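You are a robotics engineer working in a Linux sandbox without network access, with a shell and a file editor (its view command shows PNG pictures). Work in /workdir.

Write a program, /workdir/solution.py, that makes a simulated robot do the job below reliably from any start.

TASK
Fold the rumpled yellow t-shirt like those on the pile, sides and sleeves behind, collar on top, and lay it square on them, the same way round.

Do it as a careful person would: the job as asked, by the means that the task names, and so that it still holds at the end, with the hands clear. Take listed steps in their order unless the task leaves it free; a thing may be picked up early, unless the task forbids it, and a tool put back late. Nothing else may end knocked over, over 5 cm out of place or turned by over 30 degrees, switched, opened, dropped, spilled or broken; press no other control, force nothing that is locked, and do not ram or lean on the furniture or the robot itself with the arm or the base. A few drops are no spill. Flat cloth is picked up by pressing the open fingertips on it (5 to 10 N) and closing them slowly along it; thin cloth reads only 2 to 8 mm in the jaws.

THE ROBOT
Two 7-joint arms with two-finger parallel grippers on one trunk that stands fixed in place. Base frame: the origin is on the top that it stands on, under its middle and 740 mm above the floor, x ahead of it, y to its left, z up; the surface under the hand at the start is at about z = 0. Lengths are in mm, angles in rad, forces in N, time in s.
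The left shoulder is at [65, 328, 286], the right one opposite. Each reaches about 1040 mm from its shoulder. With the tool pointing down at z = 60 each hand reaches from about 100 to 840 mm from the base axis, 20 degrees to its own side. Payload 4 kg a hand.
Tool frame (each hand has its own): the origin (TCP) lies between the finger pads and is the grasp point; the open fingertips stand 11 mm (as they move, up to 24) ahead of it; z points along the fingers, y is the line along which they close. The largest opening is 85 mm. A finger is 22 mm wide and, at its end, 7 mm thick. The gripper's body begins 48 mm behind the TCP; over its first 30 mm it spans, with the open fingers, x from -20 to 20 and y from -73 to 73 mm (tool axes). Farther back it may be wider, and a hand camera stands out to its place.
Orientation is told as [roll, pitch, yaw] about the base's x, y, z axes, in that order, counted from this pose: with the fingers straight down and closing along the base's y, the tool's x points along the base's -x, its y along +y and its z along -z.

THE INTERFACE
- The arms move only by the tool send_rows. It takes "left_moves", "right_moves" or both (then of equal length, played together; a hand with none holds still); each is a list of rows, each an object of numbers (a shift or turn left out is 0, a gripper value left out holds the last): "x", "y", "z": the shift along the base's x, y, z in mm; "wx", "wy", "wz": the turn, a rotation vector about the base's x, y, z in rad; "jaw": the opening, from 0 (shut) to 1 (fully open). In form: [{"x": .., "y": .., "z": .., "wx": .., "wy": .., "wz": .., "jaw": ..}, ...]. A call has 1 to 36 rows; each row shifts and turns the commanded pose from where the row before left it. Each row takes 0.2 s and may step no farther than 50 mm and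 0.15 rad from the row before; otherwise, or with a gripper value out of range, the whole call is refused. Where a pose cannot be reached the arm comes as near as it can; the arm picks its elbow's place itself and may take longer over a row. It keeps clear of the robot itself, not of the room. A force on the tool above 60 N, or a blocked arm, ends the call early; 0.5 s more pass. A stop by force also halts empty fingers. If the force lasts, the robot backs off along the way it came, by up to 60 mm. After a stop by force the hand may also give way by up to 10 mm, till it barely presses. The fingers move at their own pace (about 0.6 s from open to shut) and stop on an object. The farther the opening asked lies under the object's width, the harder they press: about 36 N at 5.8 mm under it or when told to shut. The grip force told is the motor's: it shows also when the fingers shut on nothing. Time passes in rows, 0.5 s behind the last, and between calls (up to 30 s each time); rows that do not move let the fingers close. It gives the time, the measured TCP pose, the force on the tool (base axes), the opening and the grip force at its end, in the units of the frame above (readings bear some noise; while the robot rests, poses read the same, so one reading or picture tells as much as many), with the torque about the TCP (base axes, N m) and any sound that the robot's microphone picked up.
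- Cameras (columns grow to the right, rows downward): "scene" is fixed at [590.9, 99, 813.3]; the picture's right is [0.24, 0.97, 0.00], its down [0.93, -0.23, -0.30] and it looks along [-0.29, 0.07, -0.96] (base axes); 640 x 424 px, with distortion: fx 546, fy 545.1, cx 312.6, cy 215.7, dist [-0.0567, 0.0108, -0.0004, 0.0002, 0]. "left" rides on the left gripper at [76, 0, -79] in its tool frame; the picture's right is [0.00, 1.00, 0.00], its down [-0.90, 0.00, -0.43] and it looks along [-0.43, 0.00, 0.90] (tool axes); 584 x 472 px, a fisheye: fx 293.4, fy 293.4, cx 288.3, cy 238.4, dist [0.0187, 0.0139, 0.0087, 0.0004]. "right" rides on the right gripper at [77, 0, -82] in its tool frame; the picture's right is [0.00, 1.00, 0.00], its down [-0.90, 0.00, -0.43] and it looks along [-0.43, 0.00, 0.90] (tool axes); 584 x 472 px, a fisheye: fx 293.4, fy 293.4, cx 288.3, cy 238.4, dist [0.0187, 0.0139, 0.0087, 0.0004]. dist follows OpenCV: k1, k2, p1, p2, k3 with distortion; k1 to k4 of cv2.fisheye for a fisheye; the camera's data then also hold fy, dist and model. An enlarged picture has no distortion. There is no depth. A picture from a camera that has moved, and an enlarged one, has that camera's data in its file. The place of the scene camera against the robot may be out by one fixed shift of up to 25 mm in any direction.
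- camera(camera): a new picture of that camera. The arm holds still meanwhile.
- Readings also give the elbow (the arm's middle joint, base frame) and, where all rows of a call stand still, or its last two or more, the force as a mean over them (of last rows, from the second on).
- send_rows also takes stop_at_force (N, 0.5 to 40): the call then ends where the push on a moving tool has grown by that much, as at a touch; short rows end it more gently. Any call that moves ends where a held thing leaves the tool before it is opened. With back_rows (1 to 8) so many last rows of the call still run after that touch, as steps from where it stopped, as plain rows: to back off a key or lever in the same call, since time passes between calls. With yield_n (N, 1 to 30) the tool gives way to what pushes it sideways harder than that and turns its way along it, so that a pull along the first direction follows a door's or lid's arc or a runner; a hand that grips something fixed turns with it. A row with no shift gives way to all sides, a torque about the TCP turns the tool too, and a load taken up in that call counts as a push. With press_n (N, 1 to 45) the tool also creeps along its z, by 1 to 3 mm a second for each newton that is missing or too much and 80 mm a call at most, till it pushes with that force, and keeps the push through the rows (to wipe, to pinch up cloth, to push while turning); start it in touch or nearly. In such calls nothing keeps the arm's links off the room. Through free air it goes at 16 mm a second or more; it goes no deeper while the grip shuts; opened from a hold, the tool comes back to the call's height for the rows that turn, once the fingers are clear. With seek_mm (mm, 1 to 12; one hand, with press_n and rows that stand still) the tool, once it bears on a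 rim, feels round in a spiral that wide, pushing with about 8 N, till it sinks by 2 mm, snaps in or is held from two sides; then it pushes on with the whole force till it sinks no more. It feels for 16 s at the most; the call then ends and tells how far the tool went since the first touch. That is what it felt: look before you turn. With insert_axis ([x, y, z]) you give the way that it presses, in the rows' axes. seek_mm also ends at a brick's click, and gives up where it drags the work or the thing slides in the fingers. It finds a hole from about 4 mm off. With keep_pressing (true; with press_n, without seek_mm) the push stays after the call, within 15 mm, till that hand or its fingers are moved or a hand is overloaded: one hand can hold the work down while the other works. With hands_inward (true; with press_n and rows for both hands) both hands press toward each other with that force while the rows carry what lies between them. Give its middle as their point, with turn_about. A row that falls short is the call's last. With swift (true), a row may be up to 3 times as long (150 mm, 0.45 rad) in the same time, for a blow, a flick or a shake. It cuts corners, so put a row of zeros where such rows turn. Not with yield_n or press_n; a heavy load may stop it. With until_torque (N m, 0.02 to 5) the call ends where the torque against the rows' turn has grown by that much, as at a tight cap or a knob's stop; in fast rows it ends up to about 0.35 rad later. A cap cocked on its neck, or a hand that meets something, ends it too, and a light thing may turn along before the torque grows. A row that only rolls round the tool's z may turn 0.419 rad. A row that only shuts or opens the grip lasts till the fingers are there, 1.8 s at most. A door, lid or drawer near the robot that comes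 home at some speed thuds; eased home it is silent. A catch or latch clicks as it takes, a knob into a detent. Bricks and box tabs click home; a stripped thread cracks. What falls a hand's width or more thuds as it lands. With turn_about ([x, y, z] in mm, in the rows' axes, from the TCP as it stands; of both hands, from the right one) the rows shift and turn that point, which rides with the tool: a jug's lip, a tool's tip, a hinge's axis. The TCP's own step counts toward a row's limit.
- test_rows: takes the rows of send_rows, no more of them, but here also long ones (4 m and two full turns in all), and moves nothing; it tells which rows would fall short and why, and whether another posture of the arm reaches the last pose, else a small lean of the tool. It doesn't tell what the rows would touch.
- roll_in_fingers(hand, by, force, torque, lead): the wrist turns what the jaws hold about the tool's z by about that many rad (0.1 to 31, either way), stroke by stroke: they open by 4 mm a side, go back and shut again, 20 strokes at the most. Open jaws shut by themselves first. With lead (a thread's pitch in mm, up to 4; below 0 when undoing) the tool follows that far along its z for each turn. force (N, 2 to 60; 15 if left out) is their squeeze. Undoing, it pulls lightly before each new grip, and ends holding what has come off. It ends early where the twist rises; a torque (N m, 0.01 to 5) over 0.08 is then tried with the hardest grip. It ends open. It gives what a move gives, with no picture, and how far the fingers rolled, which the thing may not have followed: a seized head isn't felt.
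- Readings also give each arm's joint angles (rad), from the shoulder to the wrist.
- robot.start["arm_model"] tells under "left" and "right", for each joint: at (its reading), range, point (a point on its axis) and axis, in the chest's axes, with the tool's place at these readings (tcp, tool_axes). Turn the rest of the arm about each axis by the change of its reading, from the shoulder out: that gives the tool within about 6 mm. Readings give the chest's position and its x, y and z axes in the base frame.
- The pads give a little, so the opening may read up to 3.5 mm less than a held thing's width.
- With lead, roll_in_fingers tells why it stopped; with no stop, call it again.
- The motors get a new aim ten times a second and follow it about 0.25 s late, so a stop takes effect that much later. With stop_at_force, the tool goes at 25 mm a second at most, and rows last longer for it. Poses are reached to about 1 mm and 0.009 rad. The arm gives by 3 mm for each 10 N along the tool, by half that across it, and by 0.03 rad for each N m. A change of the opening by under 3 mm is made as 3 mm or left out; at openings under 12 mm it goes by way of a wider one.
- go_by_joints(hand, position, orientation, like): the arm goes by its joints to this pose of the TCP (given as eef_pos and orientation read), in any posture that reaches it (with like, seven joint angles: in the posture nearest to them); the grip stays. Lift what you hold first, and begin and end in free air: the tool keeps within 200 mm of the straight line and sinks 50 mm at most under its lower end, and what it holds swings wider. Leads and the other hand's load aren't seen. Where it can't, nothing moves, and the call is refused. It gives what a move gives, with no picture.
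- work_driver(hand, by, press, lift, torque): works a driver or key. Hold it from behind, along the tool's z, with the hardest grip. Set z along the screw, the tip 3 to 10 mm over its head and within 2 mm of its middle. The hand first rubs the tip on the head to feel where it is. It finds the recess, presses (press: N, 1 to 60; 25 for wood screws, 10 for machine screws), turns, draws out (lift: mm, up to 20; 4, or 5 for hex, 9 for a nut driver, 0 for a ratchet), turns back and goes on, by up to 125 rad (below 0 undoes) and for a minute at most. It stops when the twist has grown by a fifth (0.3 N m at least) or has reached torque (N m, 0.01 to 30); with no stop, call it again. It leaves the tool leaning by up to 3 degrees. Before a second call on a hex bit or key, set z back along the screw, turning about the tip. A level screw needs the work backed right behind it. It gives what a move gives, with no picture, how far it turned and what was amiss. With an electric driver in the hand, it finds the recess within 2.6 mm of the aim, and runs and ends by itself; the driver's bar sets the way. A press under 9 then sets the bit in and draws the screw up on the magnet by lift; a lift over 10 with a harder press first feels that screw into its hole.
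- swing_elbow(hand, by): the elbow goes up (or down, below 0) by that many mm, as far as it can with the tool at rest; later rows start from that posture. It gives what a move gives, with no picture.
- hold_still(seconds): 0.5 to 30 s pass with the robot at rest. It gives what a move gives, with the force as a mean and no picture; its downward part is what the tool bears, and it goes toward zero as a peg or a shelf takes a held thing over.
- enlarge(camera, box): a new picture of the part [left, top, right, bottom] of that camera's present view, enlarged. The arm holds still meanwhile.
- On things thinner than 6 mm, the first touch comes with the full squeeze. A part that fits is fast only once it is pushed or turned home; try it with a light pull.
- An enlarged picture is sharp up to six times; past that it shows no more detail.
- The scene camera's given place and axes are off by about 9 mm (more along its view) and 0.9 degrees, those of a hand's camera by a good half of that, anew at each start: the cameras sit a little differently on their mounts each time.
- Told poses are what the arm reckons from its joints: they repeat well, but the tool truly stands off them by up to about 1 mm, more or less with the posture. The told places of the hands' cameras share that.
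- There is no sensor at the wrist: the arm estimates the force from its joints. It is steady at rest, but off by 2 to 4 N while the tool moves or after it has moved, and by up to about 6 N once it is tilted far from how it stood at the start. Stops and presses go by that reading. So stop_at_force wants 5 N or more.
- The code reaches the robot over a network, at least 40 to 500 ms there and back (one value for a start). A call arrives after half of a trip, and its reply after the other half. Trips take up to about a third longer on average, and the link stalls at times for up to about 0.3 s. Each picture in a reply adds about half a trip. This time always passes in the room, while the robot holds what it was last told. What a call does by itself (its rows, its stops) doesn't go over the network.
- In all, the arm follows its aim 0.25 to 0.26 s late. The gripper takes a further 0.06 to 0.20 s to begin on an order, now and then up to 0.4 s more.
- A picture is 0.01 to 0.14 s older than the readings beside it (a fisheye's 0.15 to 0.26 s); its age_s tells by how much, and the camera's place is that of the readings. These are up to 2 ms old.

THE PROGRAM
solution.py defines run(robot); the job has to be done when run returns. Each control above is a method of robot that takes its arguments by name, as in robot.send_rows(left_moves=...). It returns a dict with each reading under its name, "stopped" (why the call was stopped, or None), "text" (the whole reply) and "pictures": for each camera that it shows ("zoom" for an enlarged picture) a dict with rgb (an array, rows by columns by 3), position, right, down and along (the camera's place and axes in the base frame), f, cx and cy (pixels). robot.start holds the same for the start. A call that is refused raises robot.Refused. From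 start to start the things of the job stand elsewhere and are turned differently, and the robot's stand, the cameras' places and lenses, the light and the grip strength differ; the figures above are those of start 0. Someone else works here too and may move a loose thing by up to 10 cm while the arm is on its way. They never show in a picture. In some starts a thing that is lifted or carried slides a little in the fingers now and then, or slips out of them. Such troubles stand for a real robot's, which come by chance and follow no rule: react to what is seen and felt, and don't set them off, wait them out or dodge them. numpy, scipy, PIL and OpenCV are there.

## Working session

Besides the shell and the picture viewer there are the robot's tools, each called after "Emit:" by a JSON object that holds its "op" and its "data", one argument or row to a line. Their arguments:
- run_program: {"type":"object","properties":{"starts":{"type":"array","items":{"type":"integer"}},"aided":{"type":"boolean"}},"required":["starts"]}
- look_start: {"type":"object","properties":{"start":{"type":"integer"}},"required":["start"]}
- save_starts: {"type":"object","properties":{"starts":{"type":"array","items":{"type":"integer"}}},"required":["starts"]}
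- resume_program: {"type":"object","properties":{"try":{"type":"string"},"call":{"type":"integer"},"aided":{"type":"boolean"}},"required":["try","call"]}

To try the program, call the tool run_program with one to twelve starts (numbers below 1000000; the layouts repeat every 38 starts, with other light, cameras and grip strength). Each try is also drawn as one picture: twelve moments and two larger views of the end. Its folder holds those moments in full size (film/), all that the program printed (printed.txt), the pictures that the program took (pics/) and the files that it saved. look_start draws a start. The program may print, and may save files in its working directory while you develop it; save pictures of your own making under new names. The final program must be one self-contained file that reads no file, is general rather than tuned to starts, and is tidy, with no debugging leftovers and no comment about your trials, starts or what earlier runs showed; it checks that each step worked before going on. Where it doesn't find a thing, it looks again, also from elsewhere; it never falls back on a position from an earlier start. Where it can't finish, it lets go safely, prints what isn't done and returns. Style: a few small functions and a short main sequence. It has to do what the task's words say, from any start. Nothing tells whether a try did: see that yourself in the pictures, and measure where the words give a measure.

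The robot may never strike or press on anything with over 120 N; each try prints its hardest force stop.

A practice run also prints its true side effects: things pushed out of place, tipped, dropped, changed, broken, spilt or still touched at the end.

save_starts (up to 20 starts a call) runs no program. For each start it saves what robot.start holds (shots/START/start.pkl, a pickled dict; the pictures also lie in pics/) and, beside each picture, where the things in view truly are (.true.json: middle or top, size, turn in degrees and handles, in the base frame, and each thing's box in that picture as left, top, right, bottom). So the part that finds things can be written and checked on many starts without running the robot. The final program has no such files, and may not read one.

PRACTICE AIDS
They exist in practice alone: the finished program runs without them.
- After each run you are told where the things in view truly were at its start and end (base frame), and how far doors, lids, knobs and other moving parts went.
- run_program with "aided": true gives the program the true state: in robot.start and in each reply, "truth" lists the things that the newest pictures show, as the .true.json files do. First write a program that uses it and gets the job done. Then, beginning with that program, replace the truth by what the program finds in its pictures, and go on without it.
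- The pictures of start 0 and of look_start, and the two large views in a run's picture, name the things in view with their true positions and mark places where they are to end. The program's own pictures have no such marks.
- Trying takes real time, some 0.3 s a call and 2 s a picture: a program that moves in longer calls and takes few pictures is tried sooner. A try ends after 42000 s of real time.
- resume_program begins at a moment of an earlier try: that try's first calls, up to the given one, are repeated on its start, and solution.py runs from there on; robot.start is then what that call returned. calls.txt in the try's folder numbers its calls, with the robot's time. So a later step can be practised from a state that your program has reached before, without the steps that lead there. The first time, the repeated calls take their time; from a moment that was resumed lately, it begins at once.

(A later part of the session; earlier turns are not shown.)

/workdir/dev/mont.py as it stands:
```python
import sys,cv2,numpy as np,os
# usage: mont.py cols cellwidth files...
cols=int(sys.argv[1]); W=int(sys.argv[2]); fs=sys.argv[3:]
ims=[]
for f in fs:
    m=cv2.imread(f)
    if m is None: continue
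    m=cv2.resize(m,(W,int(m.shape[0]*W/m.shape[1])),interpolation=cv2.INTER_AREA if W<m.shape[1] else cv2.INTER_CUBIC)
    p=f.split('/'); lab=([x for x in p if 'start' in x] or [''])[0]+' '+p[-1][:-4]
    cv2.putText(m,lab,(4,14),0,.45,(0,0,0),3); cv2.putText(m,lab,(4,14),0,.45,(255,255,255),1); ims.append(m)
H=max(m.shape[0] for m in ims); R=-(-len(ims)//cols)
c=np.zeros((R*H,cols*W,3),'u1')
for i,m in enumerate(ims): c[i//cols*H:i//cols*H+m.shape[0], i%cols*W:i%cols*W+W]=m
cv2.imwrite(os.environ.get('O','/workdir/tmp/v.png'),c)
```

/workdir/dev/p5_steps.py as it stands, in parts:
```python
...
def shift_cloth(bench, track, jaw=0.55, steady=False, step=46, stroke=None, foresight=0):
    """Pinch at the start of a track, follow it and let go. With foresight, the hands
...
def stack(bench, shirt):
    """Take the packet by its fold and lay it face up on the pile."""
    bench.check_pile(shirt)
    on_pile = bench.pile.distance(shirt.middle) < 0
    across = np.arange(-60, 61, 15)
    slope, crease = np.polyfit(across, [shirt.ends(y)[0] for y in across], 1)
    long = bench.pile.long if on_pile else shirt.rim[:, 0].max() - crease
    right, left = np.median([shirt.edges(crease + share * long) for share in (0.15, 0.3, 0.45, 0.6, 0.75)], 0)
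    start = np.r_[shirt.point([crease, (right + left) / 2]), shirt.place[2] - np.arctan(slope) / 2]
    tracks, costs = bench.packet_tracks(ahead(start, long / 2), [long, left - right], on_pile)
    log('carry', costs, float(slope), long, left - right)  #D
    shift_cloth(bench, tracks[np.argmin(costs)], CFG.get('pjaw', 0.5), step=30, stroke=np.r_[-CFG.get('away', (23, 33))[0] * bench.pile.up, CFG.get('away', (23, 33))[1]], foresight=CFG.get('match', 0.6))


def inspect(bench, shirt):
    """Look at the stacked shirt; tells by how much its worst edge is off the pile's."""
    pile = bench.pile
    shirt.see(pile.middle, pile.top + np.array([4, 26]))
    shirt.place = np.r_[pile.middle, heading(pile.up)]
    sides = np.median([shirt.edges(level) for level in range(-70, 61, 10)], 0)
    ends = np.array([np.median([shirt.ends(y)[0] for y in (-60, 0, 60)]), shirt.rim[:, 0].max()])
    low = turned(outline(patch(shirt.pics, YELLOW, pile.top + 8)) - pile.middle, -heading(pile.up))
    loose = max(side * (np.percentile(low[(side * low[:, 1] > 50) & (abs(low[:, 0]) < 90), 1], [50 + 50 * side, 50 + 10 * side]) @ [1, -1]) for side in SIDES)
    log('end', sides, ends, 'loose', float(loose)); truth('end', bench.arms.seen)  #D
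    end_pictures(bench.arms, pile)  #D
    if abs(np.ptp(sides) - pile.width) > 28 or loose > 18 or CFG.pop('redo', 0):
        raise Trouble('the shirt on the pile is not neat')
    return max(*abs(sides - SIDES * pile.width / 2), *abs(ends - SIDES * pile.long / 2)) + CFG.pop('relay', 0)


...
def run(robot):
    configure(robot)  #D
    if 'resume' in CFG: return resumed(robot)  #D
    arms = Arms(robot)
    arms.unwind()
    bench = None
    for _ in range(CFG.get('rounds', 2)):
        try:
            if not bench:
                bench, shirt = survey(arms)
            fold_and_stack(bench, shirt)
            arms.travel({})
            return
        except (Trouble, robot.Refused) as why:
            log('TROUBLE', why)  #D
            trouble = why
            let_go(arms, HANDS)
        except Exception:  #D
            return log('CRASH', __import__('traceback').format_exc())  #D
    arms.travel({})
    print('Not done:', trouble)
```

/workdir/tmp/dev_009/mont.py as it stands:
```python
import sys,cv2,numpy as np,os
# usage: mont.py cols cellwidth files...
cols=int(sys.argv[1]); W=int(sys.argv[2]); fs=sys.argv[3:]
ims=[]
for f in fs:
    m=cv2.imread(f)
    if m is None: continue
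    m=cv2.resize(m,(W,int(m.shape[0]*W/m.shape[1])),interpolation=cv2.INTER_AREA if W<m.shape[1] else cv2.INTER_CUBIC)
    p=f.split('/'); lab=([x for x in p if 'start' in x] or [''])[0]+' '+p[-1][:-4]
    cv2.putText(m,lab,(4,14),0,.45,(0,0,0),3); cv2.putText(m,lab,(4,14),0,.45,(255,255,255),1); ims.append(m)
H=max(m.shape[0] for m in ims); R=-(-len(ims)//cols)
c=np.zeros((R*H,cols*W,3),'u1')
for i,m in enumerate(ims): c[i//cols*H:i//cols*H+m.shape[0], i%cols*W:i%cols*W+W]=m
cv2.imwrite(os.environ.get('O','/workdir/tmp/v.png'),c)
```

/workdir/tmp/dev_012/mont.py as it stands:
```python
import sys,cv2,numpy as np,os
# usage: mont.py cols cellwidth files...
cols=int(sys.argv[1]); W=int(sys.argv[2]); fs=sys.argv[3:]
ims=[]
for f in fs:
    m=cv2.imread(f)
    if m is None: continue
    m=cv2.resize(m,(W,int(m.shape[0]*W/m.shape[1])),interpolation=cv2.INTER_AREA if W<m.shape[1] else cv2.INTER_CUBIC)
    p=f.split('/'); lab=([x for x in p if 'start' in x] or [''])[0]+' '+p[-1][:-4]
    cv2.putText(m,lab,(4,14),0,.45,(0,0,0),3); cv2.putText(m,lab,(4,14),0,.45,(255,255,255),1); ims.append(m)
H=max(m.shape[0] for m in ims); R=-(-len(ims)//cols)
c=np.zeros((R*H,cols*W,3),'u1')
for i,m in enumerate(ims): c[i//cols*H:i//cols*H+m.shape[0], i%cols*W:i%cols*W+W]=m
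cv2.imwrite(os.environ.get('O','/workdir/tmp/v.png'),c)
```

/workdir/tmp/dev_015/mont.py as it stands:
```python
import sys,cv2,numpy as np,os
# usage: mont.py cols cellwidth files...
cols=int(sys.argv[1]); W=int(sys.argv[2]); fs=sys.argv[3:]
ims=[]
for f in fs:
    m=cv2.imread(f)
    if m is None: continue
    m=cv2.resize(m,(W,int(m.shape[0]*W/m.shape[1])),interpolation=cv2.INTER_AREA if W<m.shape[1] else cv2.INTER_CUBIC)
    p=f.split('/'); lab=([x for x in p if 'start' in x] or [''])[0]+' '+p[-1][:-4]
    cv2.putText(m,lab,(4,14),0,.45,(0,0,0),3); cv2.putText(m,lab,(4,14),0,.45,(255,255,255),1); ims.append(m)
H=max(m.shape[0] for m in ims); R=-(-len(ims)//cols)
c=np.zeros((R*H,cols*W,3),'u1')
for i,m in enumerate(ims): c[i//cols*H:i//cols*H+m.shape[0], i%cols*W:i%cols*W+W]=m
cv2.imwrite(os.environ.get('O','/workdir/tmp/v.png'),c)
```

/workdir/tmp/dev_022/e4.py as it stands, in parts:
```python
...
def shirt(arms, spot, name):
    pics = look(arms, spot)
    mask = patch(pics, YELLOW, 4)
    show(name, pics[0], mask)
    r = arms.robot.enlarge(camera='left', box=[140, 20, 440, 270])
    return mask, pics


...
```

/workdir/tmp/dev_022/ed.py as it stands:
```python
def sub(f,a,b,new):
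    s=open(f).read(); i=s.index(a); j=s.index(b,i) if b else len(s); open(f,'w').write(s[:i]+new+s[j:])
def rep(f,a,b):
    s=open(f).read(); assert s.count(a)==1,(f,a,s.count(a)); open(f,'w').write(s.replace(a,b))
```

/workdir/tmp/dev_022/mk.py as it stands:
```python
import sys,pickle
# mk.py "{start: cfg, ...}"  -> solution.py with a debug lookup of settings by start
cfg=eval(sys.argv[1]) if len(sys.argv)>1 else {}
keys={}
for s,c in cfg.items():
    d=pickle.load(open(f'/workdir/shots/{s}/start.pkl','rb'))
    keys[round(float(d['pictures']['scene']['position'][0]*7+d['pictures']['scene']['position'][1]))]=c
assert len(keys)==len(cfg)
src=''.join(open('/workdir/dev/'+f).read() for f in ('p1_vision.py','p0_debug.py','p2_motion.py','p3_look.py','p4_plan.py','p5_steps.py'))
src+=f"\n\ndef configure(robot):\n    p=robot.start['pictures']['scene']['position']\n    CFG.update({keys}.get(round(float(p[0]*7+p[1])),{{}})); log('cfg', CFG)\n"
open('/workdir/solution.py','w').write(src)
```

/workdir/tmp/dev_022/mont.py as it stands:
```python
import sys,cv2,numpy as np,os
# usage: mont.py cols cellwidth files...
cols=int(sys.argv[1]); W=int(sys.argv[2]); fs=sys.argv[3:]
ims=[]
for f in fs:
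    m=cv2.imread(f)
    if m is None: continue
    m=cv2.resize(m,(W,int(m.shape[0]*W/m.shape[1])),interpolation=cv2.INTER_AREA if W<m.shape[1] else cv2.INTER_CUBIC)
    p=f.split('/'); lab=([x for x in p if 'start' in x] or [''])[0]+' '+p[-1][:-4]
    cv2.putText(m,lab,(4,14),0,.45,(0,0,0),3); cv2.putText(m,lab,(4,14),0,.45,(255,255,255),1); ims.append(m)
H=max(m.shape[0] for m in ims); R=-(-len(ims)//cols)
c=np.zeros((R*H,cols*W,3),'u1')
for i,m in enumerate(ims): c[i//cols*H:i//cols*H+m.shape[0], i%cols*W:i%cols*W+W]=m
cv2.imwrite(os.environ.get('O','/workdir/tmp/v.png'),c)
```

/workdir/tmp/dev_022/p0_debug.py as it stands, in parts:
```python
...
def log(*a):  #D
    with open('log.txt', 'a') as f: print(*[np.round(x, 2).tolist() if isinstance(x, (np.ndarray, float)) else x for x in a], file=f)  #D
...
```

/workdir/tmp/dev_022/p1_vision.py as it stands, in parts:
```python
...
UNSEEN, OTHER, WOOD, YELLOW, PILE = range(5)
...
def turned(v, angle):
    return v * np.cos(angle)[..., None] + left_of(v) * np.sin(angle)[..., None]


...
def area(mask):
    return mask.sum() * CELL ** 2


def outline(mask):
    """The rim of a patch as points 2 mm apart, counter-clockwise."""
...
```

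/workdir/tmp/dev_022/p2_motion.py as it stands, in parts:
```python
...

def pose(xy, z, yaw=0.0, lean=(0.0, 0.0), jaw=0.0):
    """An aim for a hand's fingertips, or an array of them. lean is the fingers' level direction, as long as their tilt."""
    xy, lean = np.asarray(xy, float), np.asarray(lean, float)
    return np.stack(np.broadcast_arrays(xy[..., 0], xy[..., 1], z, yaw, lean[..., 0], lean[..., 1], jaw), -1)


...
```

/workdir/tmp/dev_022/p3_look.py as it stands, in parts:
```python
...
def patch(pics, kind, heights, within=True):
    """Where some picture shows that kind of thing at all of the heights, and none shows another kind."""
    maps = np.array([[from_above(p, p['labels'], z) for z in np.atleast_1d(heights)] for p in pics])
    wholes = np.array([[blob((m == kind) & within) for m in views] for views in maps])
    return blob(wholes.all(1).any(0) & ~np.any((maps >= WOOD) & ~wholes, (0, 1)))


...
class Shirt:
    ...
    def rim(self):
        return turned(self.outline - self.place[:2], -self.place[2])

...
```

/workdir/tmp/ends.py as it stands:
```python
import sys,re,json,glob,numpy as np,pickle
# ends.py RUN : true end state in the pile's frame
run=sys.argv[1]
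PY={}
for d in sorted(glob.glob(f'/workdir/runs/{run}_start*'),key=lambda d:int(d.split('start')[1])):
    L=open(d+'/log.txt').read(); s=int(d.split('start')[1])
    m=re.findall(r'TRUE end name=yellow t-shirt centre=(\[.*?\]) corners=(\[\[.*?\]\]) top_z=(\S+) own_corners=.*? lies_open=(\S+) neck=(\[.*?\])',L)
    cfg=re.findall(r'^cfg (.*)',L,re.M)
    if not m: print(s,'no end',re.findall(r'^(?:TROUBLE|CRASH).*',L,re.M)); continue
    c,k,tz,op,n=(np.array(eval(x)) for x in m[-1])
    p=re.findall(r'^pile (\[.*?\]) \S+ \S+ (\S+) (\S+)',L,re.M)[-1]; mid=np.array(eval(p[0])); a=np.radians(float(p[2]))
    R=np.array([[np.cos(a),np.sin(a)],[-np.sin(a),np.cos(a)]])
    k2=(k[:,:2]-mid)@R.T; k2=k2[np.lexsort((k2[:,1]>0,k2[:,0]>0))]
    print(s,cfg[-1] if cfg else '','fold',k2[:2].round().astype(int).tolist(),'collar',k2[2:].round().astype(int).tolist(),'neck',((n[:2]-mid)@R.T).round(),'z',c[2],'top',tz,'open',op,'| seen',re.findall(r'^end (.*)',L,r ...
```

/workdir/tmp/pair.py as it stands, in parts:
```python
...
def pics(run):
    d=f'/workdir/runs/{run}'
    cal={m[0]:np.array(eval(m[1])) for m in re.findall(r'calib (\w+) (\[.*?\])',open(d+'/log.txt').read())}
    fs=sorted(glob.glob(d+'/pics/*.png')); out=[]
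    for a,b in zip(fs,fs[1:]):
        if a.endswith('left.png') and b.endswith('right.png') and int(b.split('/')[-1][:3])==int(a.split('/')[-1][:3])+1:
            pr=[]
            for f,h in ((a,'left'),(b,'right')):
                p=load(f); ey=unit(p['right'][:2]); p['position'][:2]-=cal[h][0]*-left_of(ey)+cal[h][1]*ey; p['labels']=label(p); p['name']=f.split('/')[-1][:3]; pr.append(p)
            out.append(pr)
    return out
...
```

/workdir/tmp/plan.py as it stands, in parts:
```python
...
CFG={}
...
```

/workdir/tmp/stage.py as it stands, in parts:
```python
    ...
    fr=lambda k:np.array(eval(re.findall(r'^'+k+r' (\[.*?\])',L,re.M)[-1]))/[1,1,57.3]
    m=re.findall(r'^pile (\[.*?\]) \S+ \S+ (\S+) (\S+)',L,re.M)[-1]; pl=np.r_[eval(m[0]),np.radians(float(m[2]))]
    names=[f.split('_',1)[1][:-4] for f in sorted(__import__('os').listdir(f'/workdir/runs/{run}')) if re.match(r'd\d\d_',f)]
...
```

```bash
cd /workdir/tmp; cat pair.py | head -30; cat > fill.py <<'E'
import sys,re,glob
from pair import *
for d in sorted(glob.glob('/workdir/runs/0[12]*_start*')):
    name=d.split('/')[-1]
    if int(name[:3])<int(sys.argv[1]): continue
    L=open(d+'/log.txt').read()
    if not re.findall(r'^end ',L,re.M): continue
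    p=re.findall(r'^pile (\[.*?\]) \S+ \S+ (\S+) (\S+)',L,re.M) or re.findall(r'^pile (\[.*?\]) \S+ \S+ (\S+) (\S+)',open('/workdir/runs/016_start12/log.txt').read(),re.M)
    p=p[-1]; mid=np.array(eval(p[0])); a=np.array(np.radians(float(p[2]))); top=float(p[1])
    P=pics(name)[-1]; M=patch(P,YELLOW,(top+4,top+26)); rim=turned(outline(M)-mid,-a)
    r=cv2.minAreaRect(rim.astype('f4'))
    print(name,'fill',round(area(M)/r[1][0]/r[1][1],3),np.round(r[1]),round((r[2]+45)%90-45,1),'of pile',round(area(M)/189/229,3))
E
python3 fill.py 16
```

```text
import sys,glob,re,numpy as np,cv2
from geo import load
exec(open('/workdir/dev/p1_vision.py').read())
def pics(run):
    d=f'/workdir/runs/{run}'
    cal={m[0]:np.array(eval(m[1])) for m in re.findall(r'calib (\w+) (\[.*?\])',open(d+'/log.txt').read())}
    fs=sorted(glob.glob(d+'/pics/*.png')); out=[]
    for a,b in zip(fs,fs[1:]):
        if a.endswith('left.png') and b.endswith('right.png') and int(b.split('/')[-1][:3])==int(a.split('/')[-1][:3])+1:
            pr=[]
            for f,h in ((a,'left'),(b,'right')):
                p=load(f); ey=unit(p['right'][:2]); p['position'][:2]-=cal[h][0]*-left_of(ey)+cal[h][1]*ey; p['labels']=label(p); p['name']=f.split('/')[-1][:3]; pr.append(p)
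            out.append(pr)
    return out
if __name__=='__main__':
  ims=[]
  for spec in sys.argv[1:]:
    run,i=spec.split(':'); pr=pics(run)[int(i)]
    ms=[blob(from_above(p,p['labels'],4)==YELLOW) for p in pr]; c=np.argwhere(ms[0]|ms[1]).mean(0).astype(int)
    for p in pr:
        im=from_above(p,p['rgb'],4,cv2.INTER_LINEAR)[...,::-1].copy()
        for m,col in zip(ms,((255,0,0),(0,0,255))): cv2.drawContours(im,cv2.findContours(m.astype('u1'),cv2.RETR_EXTERNAL,cv2.CHAIN_APPROX_NONE)[0],-1,col,1)
        im=np.pad(im,((140,140),(140,140),(0,0)))[c[0]:c[0]+280,c[1]:c[1]+280][::-1,::-1].copy(); cv2.putText(im,run[4:]+' '+p['name'],(3,12),0,.4,(0,0,0)); ims.append(im)
  ims+=[ims[0]*0]*(-len(ims)%4)
  cv2.imwrite('v.png',cv2.resize(np.vstack([np.hstack(ims[i:i+4]) for i in range(0,len(ims),4)]),None,fx=1.5,fy=1.5))Traceback (most recent call last):
  File "/workdir/tmp/fill.py", line 10, in <module>
    P=pics(name)[-1]; M=patch(P,YELLOW,(top+4,top+26)); rim=turned(outline(M)-mid,-a)
                        ^^^^^
NameError: name 'patch' is not defined
```

```bash
cd /workdir/tmp; sed -i 's/^from pair import \*/from pair import *\nimport pair\n_s=open("\/workdir\/dev\/p3_look.py").read(); exec(_s[_s.index("def patch"):_s.index("def find(")])/' fill.py
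python3 - <<'E'
s=open('/workdir/tmp/pair.py').read()
s=s.replace("    fs=sorted","    cal=cal or {m[0]:np.array(eval(m[1])) for m in re.findall(r'calib (\\w+) (\\[.*?\\])',open('/workdir/runs/016_start12/log.txt').read())}\n    fs=sorted",1)
open('/workdir/tmp/pair.py','w').write(s)
E
python3 fill.py 16
```

```text
016_start10 fill 0.894 [224. 201.] 3.7 of pile 0.927
016_start12 fill 0.884 [192. 234.] -2.6 of pile 0.918
016_start14 fill 0.892 [207. 225.] -0.3 of pile 0.96
016_start22 fill 0.896 [229. 212.] 1.2 of pile 1.004
016_start23 fill 0.934 [183. 240.] -0.2 of pile 0.948
016_start37 fill 0.908 [228. 195.] 1.4 of pile 0.935
016_start4 fill 0.707 [129. 288.] -9.6 of pile 0.609
017_start12 fill 0.895 [238. 188.] 2.7 of pile 0.927
018_start12 fill 0.885 [194. 235.] -0.1 of pile 0.93
019_start12 fill 0.802 [187. 226.] -3.4 of pile 0.783
021_start12 fill 0.866 [235. 203.] 0.1 of pile 0.953
022_start12 fill 0.89 [233. 199.] 1.1 of pile 0.953
```

```bash
cd /workdir/dev; python3 - <<'E'
from ed import *
rep('p5_steps.py',"""    log('end', sides, ends, 'loose', float(loose)); truth""","""    fill = area(shirt.mask) / np.prod(cv2.minAreaRect(shirt.rim.astype('f4'))[1])
    log('end', sides, ends, 'loose', float(loose), 'fill', float(fill)); truth""")
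rep('p5_steps.py',"or loose > 18 or CFG","or loose > 18 or fill < 0.83 or CFG")
rep('p5_steps.py',"""    shift_cloth(bench, tracks[np.argmin(costs)]""","""    if costs.min() > 50:
        raise OutOfReach('the folded shirt is not on the pile, which the two hands cannot reach together')
    shift_cloth(bench, tracks[np.argmin(costs)]""")
rep('p2_motion.py',"""def pose(xy""",'''class OutOfReach(Exception):
    """The job can't be finished, however often it is begun again."""


def pose(xy''')
rep('p5_steps.py',"""        except Exception:  #D""","""        except OutOfReach as why:
            trouble = why
            break
        except Exception:  #D""")
E
cd ../tmp; python3 mock.py 24 | tail -3;  python3 mock.py 4 | tail -3; cd ../dev; python3 mk.py "{13:dict(aside=0),4:dict(redo=1),27:dict(scramble=0),6:dict(scramble=1)}"
```

```text
carry [74.17, 275.08, 312.63] -0.0 221.99 183.93
Not done: the folded shirt is not on the pile, which the two hands cannot reach together
rows 1148
track stack 5.64 right: [395.28, -130.55, 8.61, 1.24, 0.15, 0.43, 0.0] -> [681.04, 307.87, 66.0, 1.57, 0.13, 0.75, 0.0] left: [442.3, 5.83, 5.35, 4.38, 0.01, 0.04, 0.0] -> [681.04, 452.13, 66.0, 4.71, -0.23, 0.07, 0.0]
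end [-92.0, 92.0] [-110.0, 111.23] loose 0.0 fill 0.96
rows 1496
```

Emit:
{"op": "run_program", "data": {
  "starts": [13,18,21,5,10,11,20,4,27,6,15,25],
  "aided": true
}}

```text
start 13: the program ran to its end; ended at 825 s after 319 calls; force stops 0; side effects: none; picture: runs/023_start13/film.png
truly, at the start (base frame, mm): yellow t-shirt middle [541.0, -187.0, 32.0], its own corners (two of the hem, then the upper outer ends) [[511.0, -113.0, 1.0], [542.0, -179.0, 1.0], [463.0, -265.0, 1.0], [596.0, -110.0, 1.0]], the middle of its top edge [546.0, -273.0, 5.0], 21% lying open
truly, at the end (base frame, mm): yellow t-shirt middle [859.0, -207.0, 58.0], its own corners (two of the hem, then the upper outer ends) [[827.0, -133.0, 54.0], [873.0, -137.0, 47.0], [776.0, -127.0, 42.0], [910.0, -168.0, 58.0]], the middle of its top edge [876.0, -95.0, 48.0], 25% lying open
Not done: the shirt on the pile is not neat

start 18: the program ran to its end; ended at 922 s after 360 calls; force stops 0; side effects: none; picture: runs/023_start18/film.png
truly, at the start (base frame, mm): yellow t-shirt middle [205.0, 72.0, 32.0], its own corners (two of the hem, then the upper outer ends) [[129.0, 96.0, 1.0], [200.0, 78.0, 1.0], [215.0, -38.0, 1.0], [181.0, 164.0, 1.0]], the middle of its top edge [275.0, 20.0, 5.0], 21% lying open; folded green t-shirt middle [469.0, 276.0, 31.0], turned 46.0 degrees; folded blue t-shirt middle [467.0, 289.0, 10.0], turned 44.0 degrees
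truly, at the end (base frame, mm): yellow t-shirt middle [289.0, 24.0, 7.0], its own corners (two of the hem, then the upper outer ends) [[144.0, 201.0, 6.0], [318.0, 249.0, 2.0], [453.0, -53.0, -11.0], [100.0, -111.0, 4.0]], the middle of its top edge [350.0, -151.0, 1.0], 74% lying open; folded green t-shirt middle [479.0, 295.0, 31.0], turned 36.0 degrees; folded blue t-shirt middle [475.0, 298.0, 10.0], turned 41.0 degrees
Not done: the shirt does not come to lie flat

start 21: the program ran to its end; ended at 323 s after 127 calls; force stops 0; side effects: none; picture: runs/023_start21/film.png
truly, at the start (base frame, mm): yellow t-shirt middle [405.0, 216.0, 32.0], its own corners (two of the hem, then the upper outer ends) [[357.0, 279.0, 1.0], [405.0, 224.0, 1.0], [351.0, 120.0, 1.0], [438.0, 305.0, 1.0]], the middle of its top edge [434.0, 134.0, 5.0], 20% lying open; folded green t-shirt middle [681.0, 417.0, 31.0], turned 46.0 degrees; folded blue t-shirt middle [679.0, 430.0, 10.0], turned 44.0 degrees
truly, at the end (base frame, mm): yellow t-shirt middle [696.0, 402.0, 54.0], its own corners (two of the hem, then the upper outer ends) [[595.0, 424.0, 54.0], [701.0, 501.0, 53.0], [703.0, 471.0, 57.0], [670.0, 382.0, 53.0]], the middle of its top edge [592.0, 473.0, 43.0], 31% lying open

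start 5: the program ran to its end; ended at 332 s after 123 calls; force stops 0; side effects: none; picture: runs/023_start5/film.png
truly, at the start (base frame, mm): yellow t-shirt middle [294.0, 77.0, 32.0], its own corners (two of the hem, then the upper outer ends) [[233.0, 128.0, 1.0], [292.0, 84.0, 1.0], [262.0, -29.0, 1.0], [307.0, 171.0, 1.0]], the middle of its top edge [340.0, 3.0, 5.0], 21% lying open; folded green t-shirt middle [540.0, 346.0, 31.0], turned 46.0 degrees; folded blue t-shirt middle [538.0, 359.0, 10.0], turned 44.0 degrees
truly, at the end (base frame, mm): yellow t-shirt middle [556.0, 323.0, 55.0], its own corners (two of the hem, then the upper outer ends) [[450.0, 311.0, 43.0], [530.0, 393.0, 46.0], [531.0, 406.0, 47.0], [498.0, 321.0, 46.0]], the middle of its top edge [468.0, 405.0, 43.0], 31% lying open; folded green t-shirt middle [540.0, 346.0, 31.0], turned 46.0 degrees; folded blue t-shirt middle [538.0, 359.0, 10.0], turned 44.0 degrees

start 10: the program ran to its end; ended at 306 s after 118 calls; force stops 0; side effects: none; picture: runs/023_start10/film.png
truly, at the start (base frame, mm): yellow t-shirt middle [622.0, 6.0, 32.0], its own corners (two of the hem, then the upper outer ends) [[574.0, 69.0, 1.0], [621.0, 13.0, 1.0], [567.0, -90.0, 1.0], [655.0, 94.0, 1.0]], the middle of its top edge [649.0, -77.0, 5.0], 21% lying open
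truly, at the end (base frame, mm): yellow t-shirt middle [846.0, 270.0, 54.0], its own corners (two of the hem, then the upper outer ends) [[745.0, 268.0, 47.0], [851.0, 367.0, 54.0], [855.0, 329.0, 62.0], [808.0, 256.0, 56.0]], the middle of its top edge [749.0, 358.0, 43.0], 31% lying open

start 11: the program ran to its end; ended at 358 s after 130 calls; force stops 0; side effects: none; picture: runs/023_start11/film.png
truly, at the start (base frame, mm): yellow t-shirt middle [329.0, 83.0, 32.0], its own corners (two of the hem, then the upper outer ends) [[250.0, 86.0, 1.0], [323.0, 87.0, 1.0], [368.0, -20.0, 1.0], [282.0, 165.0, 1.0]], the middle of its top edge [410.0, 52.0, 5.0], 20% lying open; folded green t-shirt middle [287.0, 377.0, 31.0], turned 91.0 degrees; folded blue t-shirt middle [276.0, 384.0, 10.0], turned 89.0 degrees
truly, at the end (base frame, mm): yellow t-shirt middle [306.0, 375.0, 55.0], its own corners (two of the hem, then the upper outer ends) [[236.0, 294.0, 45.0], [247.0, 434.0, 52.0], [228.0, 409.0, 49.0], [289.0, 341.0, 56.0]], the middle of its top edge [182.0, 363.0, 43.0], 31% lying open; folded green t-shirt middle [287.0, 377.0, 31.0], turned 91.0 degrees; folded blue t-shirt middle [276.0, 384.0, 10.0], turned 89.0 degrees

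start 20: the program ran to its end; ended at 402 s after 157 calls; force stops 0; side effects: none; picture: runs/023_start20/film.png
truly, at the start (base frame, mm): yellow t-shirt middle [300.0, -59.0, 32.0], its own corners (two of the hem, then the upper outer ends) [[234.0, -15.0, 1.0], [297.0, -52.0, 1.0], [280.0, -167.0, 1.0], [302.0, 36.0, 1.0]], the middle of its top edge [354.0, -127.0, 5.0], 21% lying open; folded green t-shirt middle [540.0, 205.0, 31.0], turned 46.0 degrees; folded blue t-shirt middle [538.0, 218.0, 10.0], turned 44.0 degrees
truly, at the end (base frame, mm): yellow t-shirt middle [556.0, 199.0, 53.0], its own corners (two of the hem, then the upper outer ends) [[460.0, 221.0, 49.0], [554.0, 299.0, 57.0], [526.0, 275.0, 48.0], [519.0, 220.0, 59.0]], the middle of its top edge [456.0, 258.0, 43.0], 31% lying open; folded green t-shirt middle [541.0, 205.0, 31.0], turned 46.0 degrees; folded blue t-shirt middle [538.0, 218.0, 10.0], turned 44.0 degrees

start 4: the program ran to its end; ended at 717 s after 278 calls; force stops 0; side effects: none; picture: runs/023_start4/film.png
truly, at the start (base frame, mm): yellow t-shirt middle [553.0, 59.0, 32.0], its own corners (two of the hem, then the upper outer ends) [[475.0, 44.0, 1.0], [546.0, 62.0, 1.0], [615.0, -32.0, 1.0], [488.0, 128.0, 1.0]], the middle of its top edge [639.0, 48.0, 5.0], 20% lying open; folded green t-shirt middle [587.0, 376.0, 31.0], turned 91.0 degrees; folded blue t-shirt middle [576.0, 384.0, 10.0], turned 89.0 degrees
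truly, at the end (base frame, mm): yellow t-shirt middle [606.0, 383.0, 56.0], its own corners (two of the hem, then the upper outer ends) [[546.0, 312.0, 50.0], [536.0, 410.0, 57.0], [576.0, 452.0, 57.0], [602.0, 335.0, 61.0]], the middle of its top edge [480.0, 369.0, 43.0], 30% lying open; folded green t-shirt middle [585.0, 381.0, 31.0], turned 96.0 degrees; folded blue t-shirt middle [572.0, 384.0, 10.0], turned 93.0 degrees

start 27: the program ran to its end; ended at 376 s after 137 calls; force stops 0; side effects: none; picture: runs/023_start27/film.png
truly, at the start (base frame, mm): yellow t-shirt middle [407.0, -65.0, 32.0], its own corners (two of the hem, then the upper outer ends) [[365.0, 3.0, 1.0], [407.0, -57.0, 1.0], [345.0, -156.0, 1.0], [448.0, 21.0, 1.0]], the middle of its top edge [428.0, -149.0, 5.0], 20% lying open; folded green t-shirt middle [681.0, 205.0, 31.0], turned 46.0 degrees; folded blue t-shirt middle [679.0, 218.0, 10.0], turned 44.0 degrees
truly, at the end (base frame, mm): yellow t-shirt middle [695.0, 191.0, 53.0], its own corners (two of the hem, then the upper outer ends) [[564.0, 165.0, 35.0], [676.0, 278.0, 50.0], [683.0, 229.0, 48.0], [635.0, 172.0, 47.0]], the middle of its top edge [620.0, 288.0, 43.0], 31% lying open

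start 6: the program ran to its end; ended at 475 s after 178 calls; force stops 0; side effects: none; picture: runs/023_start6/film.png
truly, at the start (base frame, mm): yellow t-shirt middle [496.0, 169.0, 32.0], its own corners (two of the hem, then the upper outer ends) [[426.0, 131.0, 1.0], [488.0, 169.0, 1.0], [582.0, 100.0, 1.0], [414.0, 216.0, 1.0]], the middle of its top edge [581.0, 184.0, 5.0], 21% lying open; folded green t-shirt middle [290.0, 398.0, 31.0], turned 136.0 degrees; folded blue t-shirt middle [277.0, 396.0, 10.0], turned 134.0 degrees
truly, at the end (base frame, mm): yellow t-shirt middle [303.0, 409.0, 54.0], its own corners (two of the hem, then the upper outer ends) [[327.0, 303.0, 47.0], [205.0, 404.0, 48.0], [289.0, 356.0, 46.0], [322.0, 381.0, 46.0]], the middle of its top edge [224.0, 307.0, 43.0], 31% lying open; folded green t-shirt middle [290.0, 398.0, 31.0], turned 136.0 degrees; folded blue t-shirt middle [277.0, 396.0, 10.0], turned 134.0 degrees

start 15: the program ran to its end; ended at 366 s after 135 calls; force stops 0; side effects: none; picture: runs/023_start15/film.png
truly, at the start (base frame, mm): yellow t-shirt middle [542.0, 86.0, 32.0], its own corners (two of the hem, then the upper outer ends) [[487.0, 29.0, 1.0], [535.0, 84.0, 1.0], [646.0, 47.0, 1.0], [450.0, 105.0, 1.0]], the middle of its top edge [619.0, 126.0, 5.0], 21% lying open; folded green t-shirt middle [290.0, 399.0, 31.0], turned 136.0 degrees; folded blue t-shirt middle [277.0, 396.0, 10.0], turned 134.0 degrees
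truly, at the end (base frame, mm): yellow t-shirt middle [305.0, 411.0, 54.0], its own corners (two of the hem, then the upper outer ends) [[305.0, 303.0, 46.0], [218.0, 392.0, 50.0], [236.0, 427.0, 58.0], [313.0, 375.0, 58.0]], the middle of its top edge [220.0, 317.0, 43.0], 30% lying open; folded green t-shirt middle [290.0, 399.0, 31.0], turned 136.0 degrees; folded blue t-shirt middle [277.0, 396.0, 10.0], turned 134.0 degrees

start 25: the program ran to its end; ended at 297 s after 118 calls; force stops 0; side effects: none; picture: runs/023_start25/film.png
truly, at the start (base frame, mm): yellow t-shirt middle [460.0, -14.0, 32.0], its own corners (two of the hem, then the upper outer ends) [[409.0, 47.0, 1.0], [459.0, -6.0, 1.0], [411.0, -113.0, 1.0], [489.0, 76.0, 1.0]], the middle of its top edge [493.0, -94.0, 5.0], 21% lying open; folded green t-shirt middle [681.0, 276.0, 31.0], turned 46.0 degrees; folded blue t-shirt middle [679.0, 289.0, 10.0], turned 44.0 degrees
truly, at the end (base frame, mm): yellow t-shirt middle [689.0, 260.0, 55.0], its own corners (two of the hem, then the upper outer ends) [[583.0, 264.0, 49.0], [690.0, 362.0, 51.0], [659.0, 291.0, 58.0], [621.0, 235.0, 54.0]], the middle of its top edge [599.0, 338.0, 43.0], 31% lying open
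```

```bash
cd /workdir/tmp; python3 ends.py 023; cd ../runs; grep -E "TROUBLE|MISSED|CRASH" 023_*/log.txt; python3 ../dev/mont.py 5 330 023_*/z_end*.png; ls 023_*/z_end*.png
```

```text
4 {'redo': 1} fold [[-111, -92], [-113, 89]] collar [[97, -90], [101, 96]] neck [107.  -1.] z 56.0 top 81.0 open 0.3 | seen [-87.15, 90.69] [-114.83, 114.19] loose 7.25 fill 0.93
5 {} fold [[-116, -91], [-114, 93]] collar [[104, -79], [66, 119]] neck [100.   5.] z 55.0 top 75.0 open 0.31 | seen [-82.67, 111.43] [-123.24, 100.15] loose 7.97 fill 0.9
6 {'scramble': 1} fold [[-111, -94], [-121, 83]] collar [[110, -88], [96, 98]] neck [111.  10.] z 54.0 top 75.0 open 0.31 | seen [-87.32, 97.97] [-111.04, 119.52] loose 7.14 fill 0.9
10 {} fold [[-123, -88], [-110, 87]] collar [[102, -101], [108, 71]] neck [113.  -8.] z 54.0 top 75.0 open 0.31 | seen [-99.67, 93.41] [-120.76, 114.17] loose 7.18 fill 0.87
11 {} fold [[-113, -90], [-115, 89]] collar [[110, -84], [81, 116]] neck [107.  10.] z 55.0 top 78.0 open 0.31 | seen [-90.99, 100.06] [-119.33, 113.82] loose 7.2 fill 0.91
13 {'aside': 0} fold [[-106, -40], [-128, 75]] collar [[107, -78], [62, 110]] neck [96. -1.] z 58.0 top 87.0 open 0.25 | seen [-60.52, 105.83] [-110.66, 104.36] loose 11.09 fill 0.71
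15 {} fold [[-115, -89], [-107, 92]] collar [[105, -81], [98, 95]] neck [109.   6.] z 54.0 top 77.0 open 0.3 | seen [-84.62, 91.64] [-116.01, 116.04] loose 6.03 fill 0.93
18 {} fold [[-106, -103], [-35, 157]] collar [[-161, 66], [105, -61]] neck [73. 57.] z 44.0 top 71.0 open 0.33 | seen [-84.91, 135.68] [-111.8, 102.27] loose 26.32 fill 0.77
20 {} fold [[-101, -104], [-116, 81]] collar [[106, -89], [108, 71]] neck [102.  16.] z 53.0 top 78.0 open 0.31 | seen [-93.41, 101.99] [-113.53, 104.92] loose 7.27 fill 0.9
21 {} fold [[-125, -87], [-109, 90]] collar [[112, -65], [87, 103]] neck [107.  18.] z 54.0 top 74.0 open 0.31 | seen [-81.16, 96.98] [-115.19, 111.83] loose 5.54 fill 0.86
25 {} fold [[-111, -89], [-116, 94]] collar [[108, -83], [89, 96]] neck [105.  12.] z 55.0 top 77.0 open 0.31 | seen [-90.82, 103.84] [-114.99, 109.09] loose 5.39 fill 0.92
27 {'scramble': 0} fold [[-111, -85], [-114, 89]] collar [[91, -92], [59, 114]] neck [105. -13.] z 53.0 top 75.0 open 0.31 | seen [-96.09, 103.22] [-116.04, 108.65] loose 6.73 fill 0.84
023_start13/log.txt:TROUBLE the shirt on the pile is not neat
023_start13/log.txt:TROUBLE the shirt on the pile is not neat
023_start18/log.txt:TROUBLE the shirt on the pile is not neat
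023_start18/log.txt:TROUBLE the hands did not get to the cloth
023_start18/log.txt:TROUBLE a pinch missed the cloth
023_start18/log.txt:TROUBLE the shirt does not come to lie flat
023_start4/log.txt:TROUBLE the shirt on the pile is not neat
023_start10/z_end1.png
023_start11/z_end1.png
023_start13/z_end1.png
023_start13/z_end2.png
023_start15/z_end1.png
023_start18/z_end1.png
023_start18/z_end2.png
023_start20/z_end1.png
023_start20/z_end2.png
023_start21/z_end1.png
023_start25/z_end1.png
023_start27/z_end1.png
023_start4/z_end1.png
023_start4/z_end2.png
023_start5/z_end1.png
023_start6/z_end1.png
```

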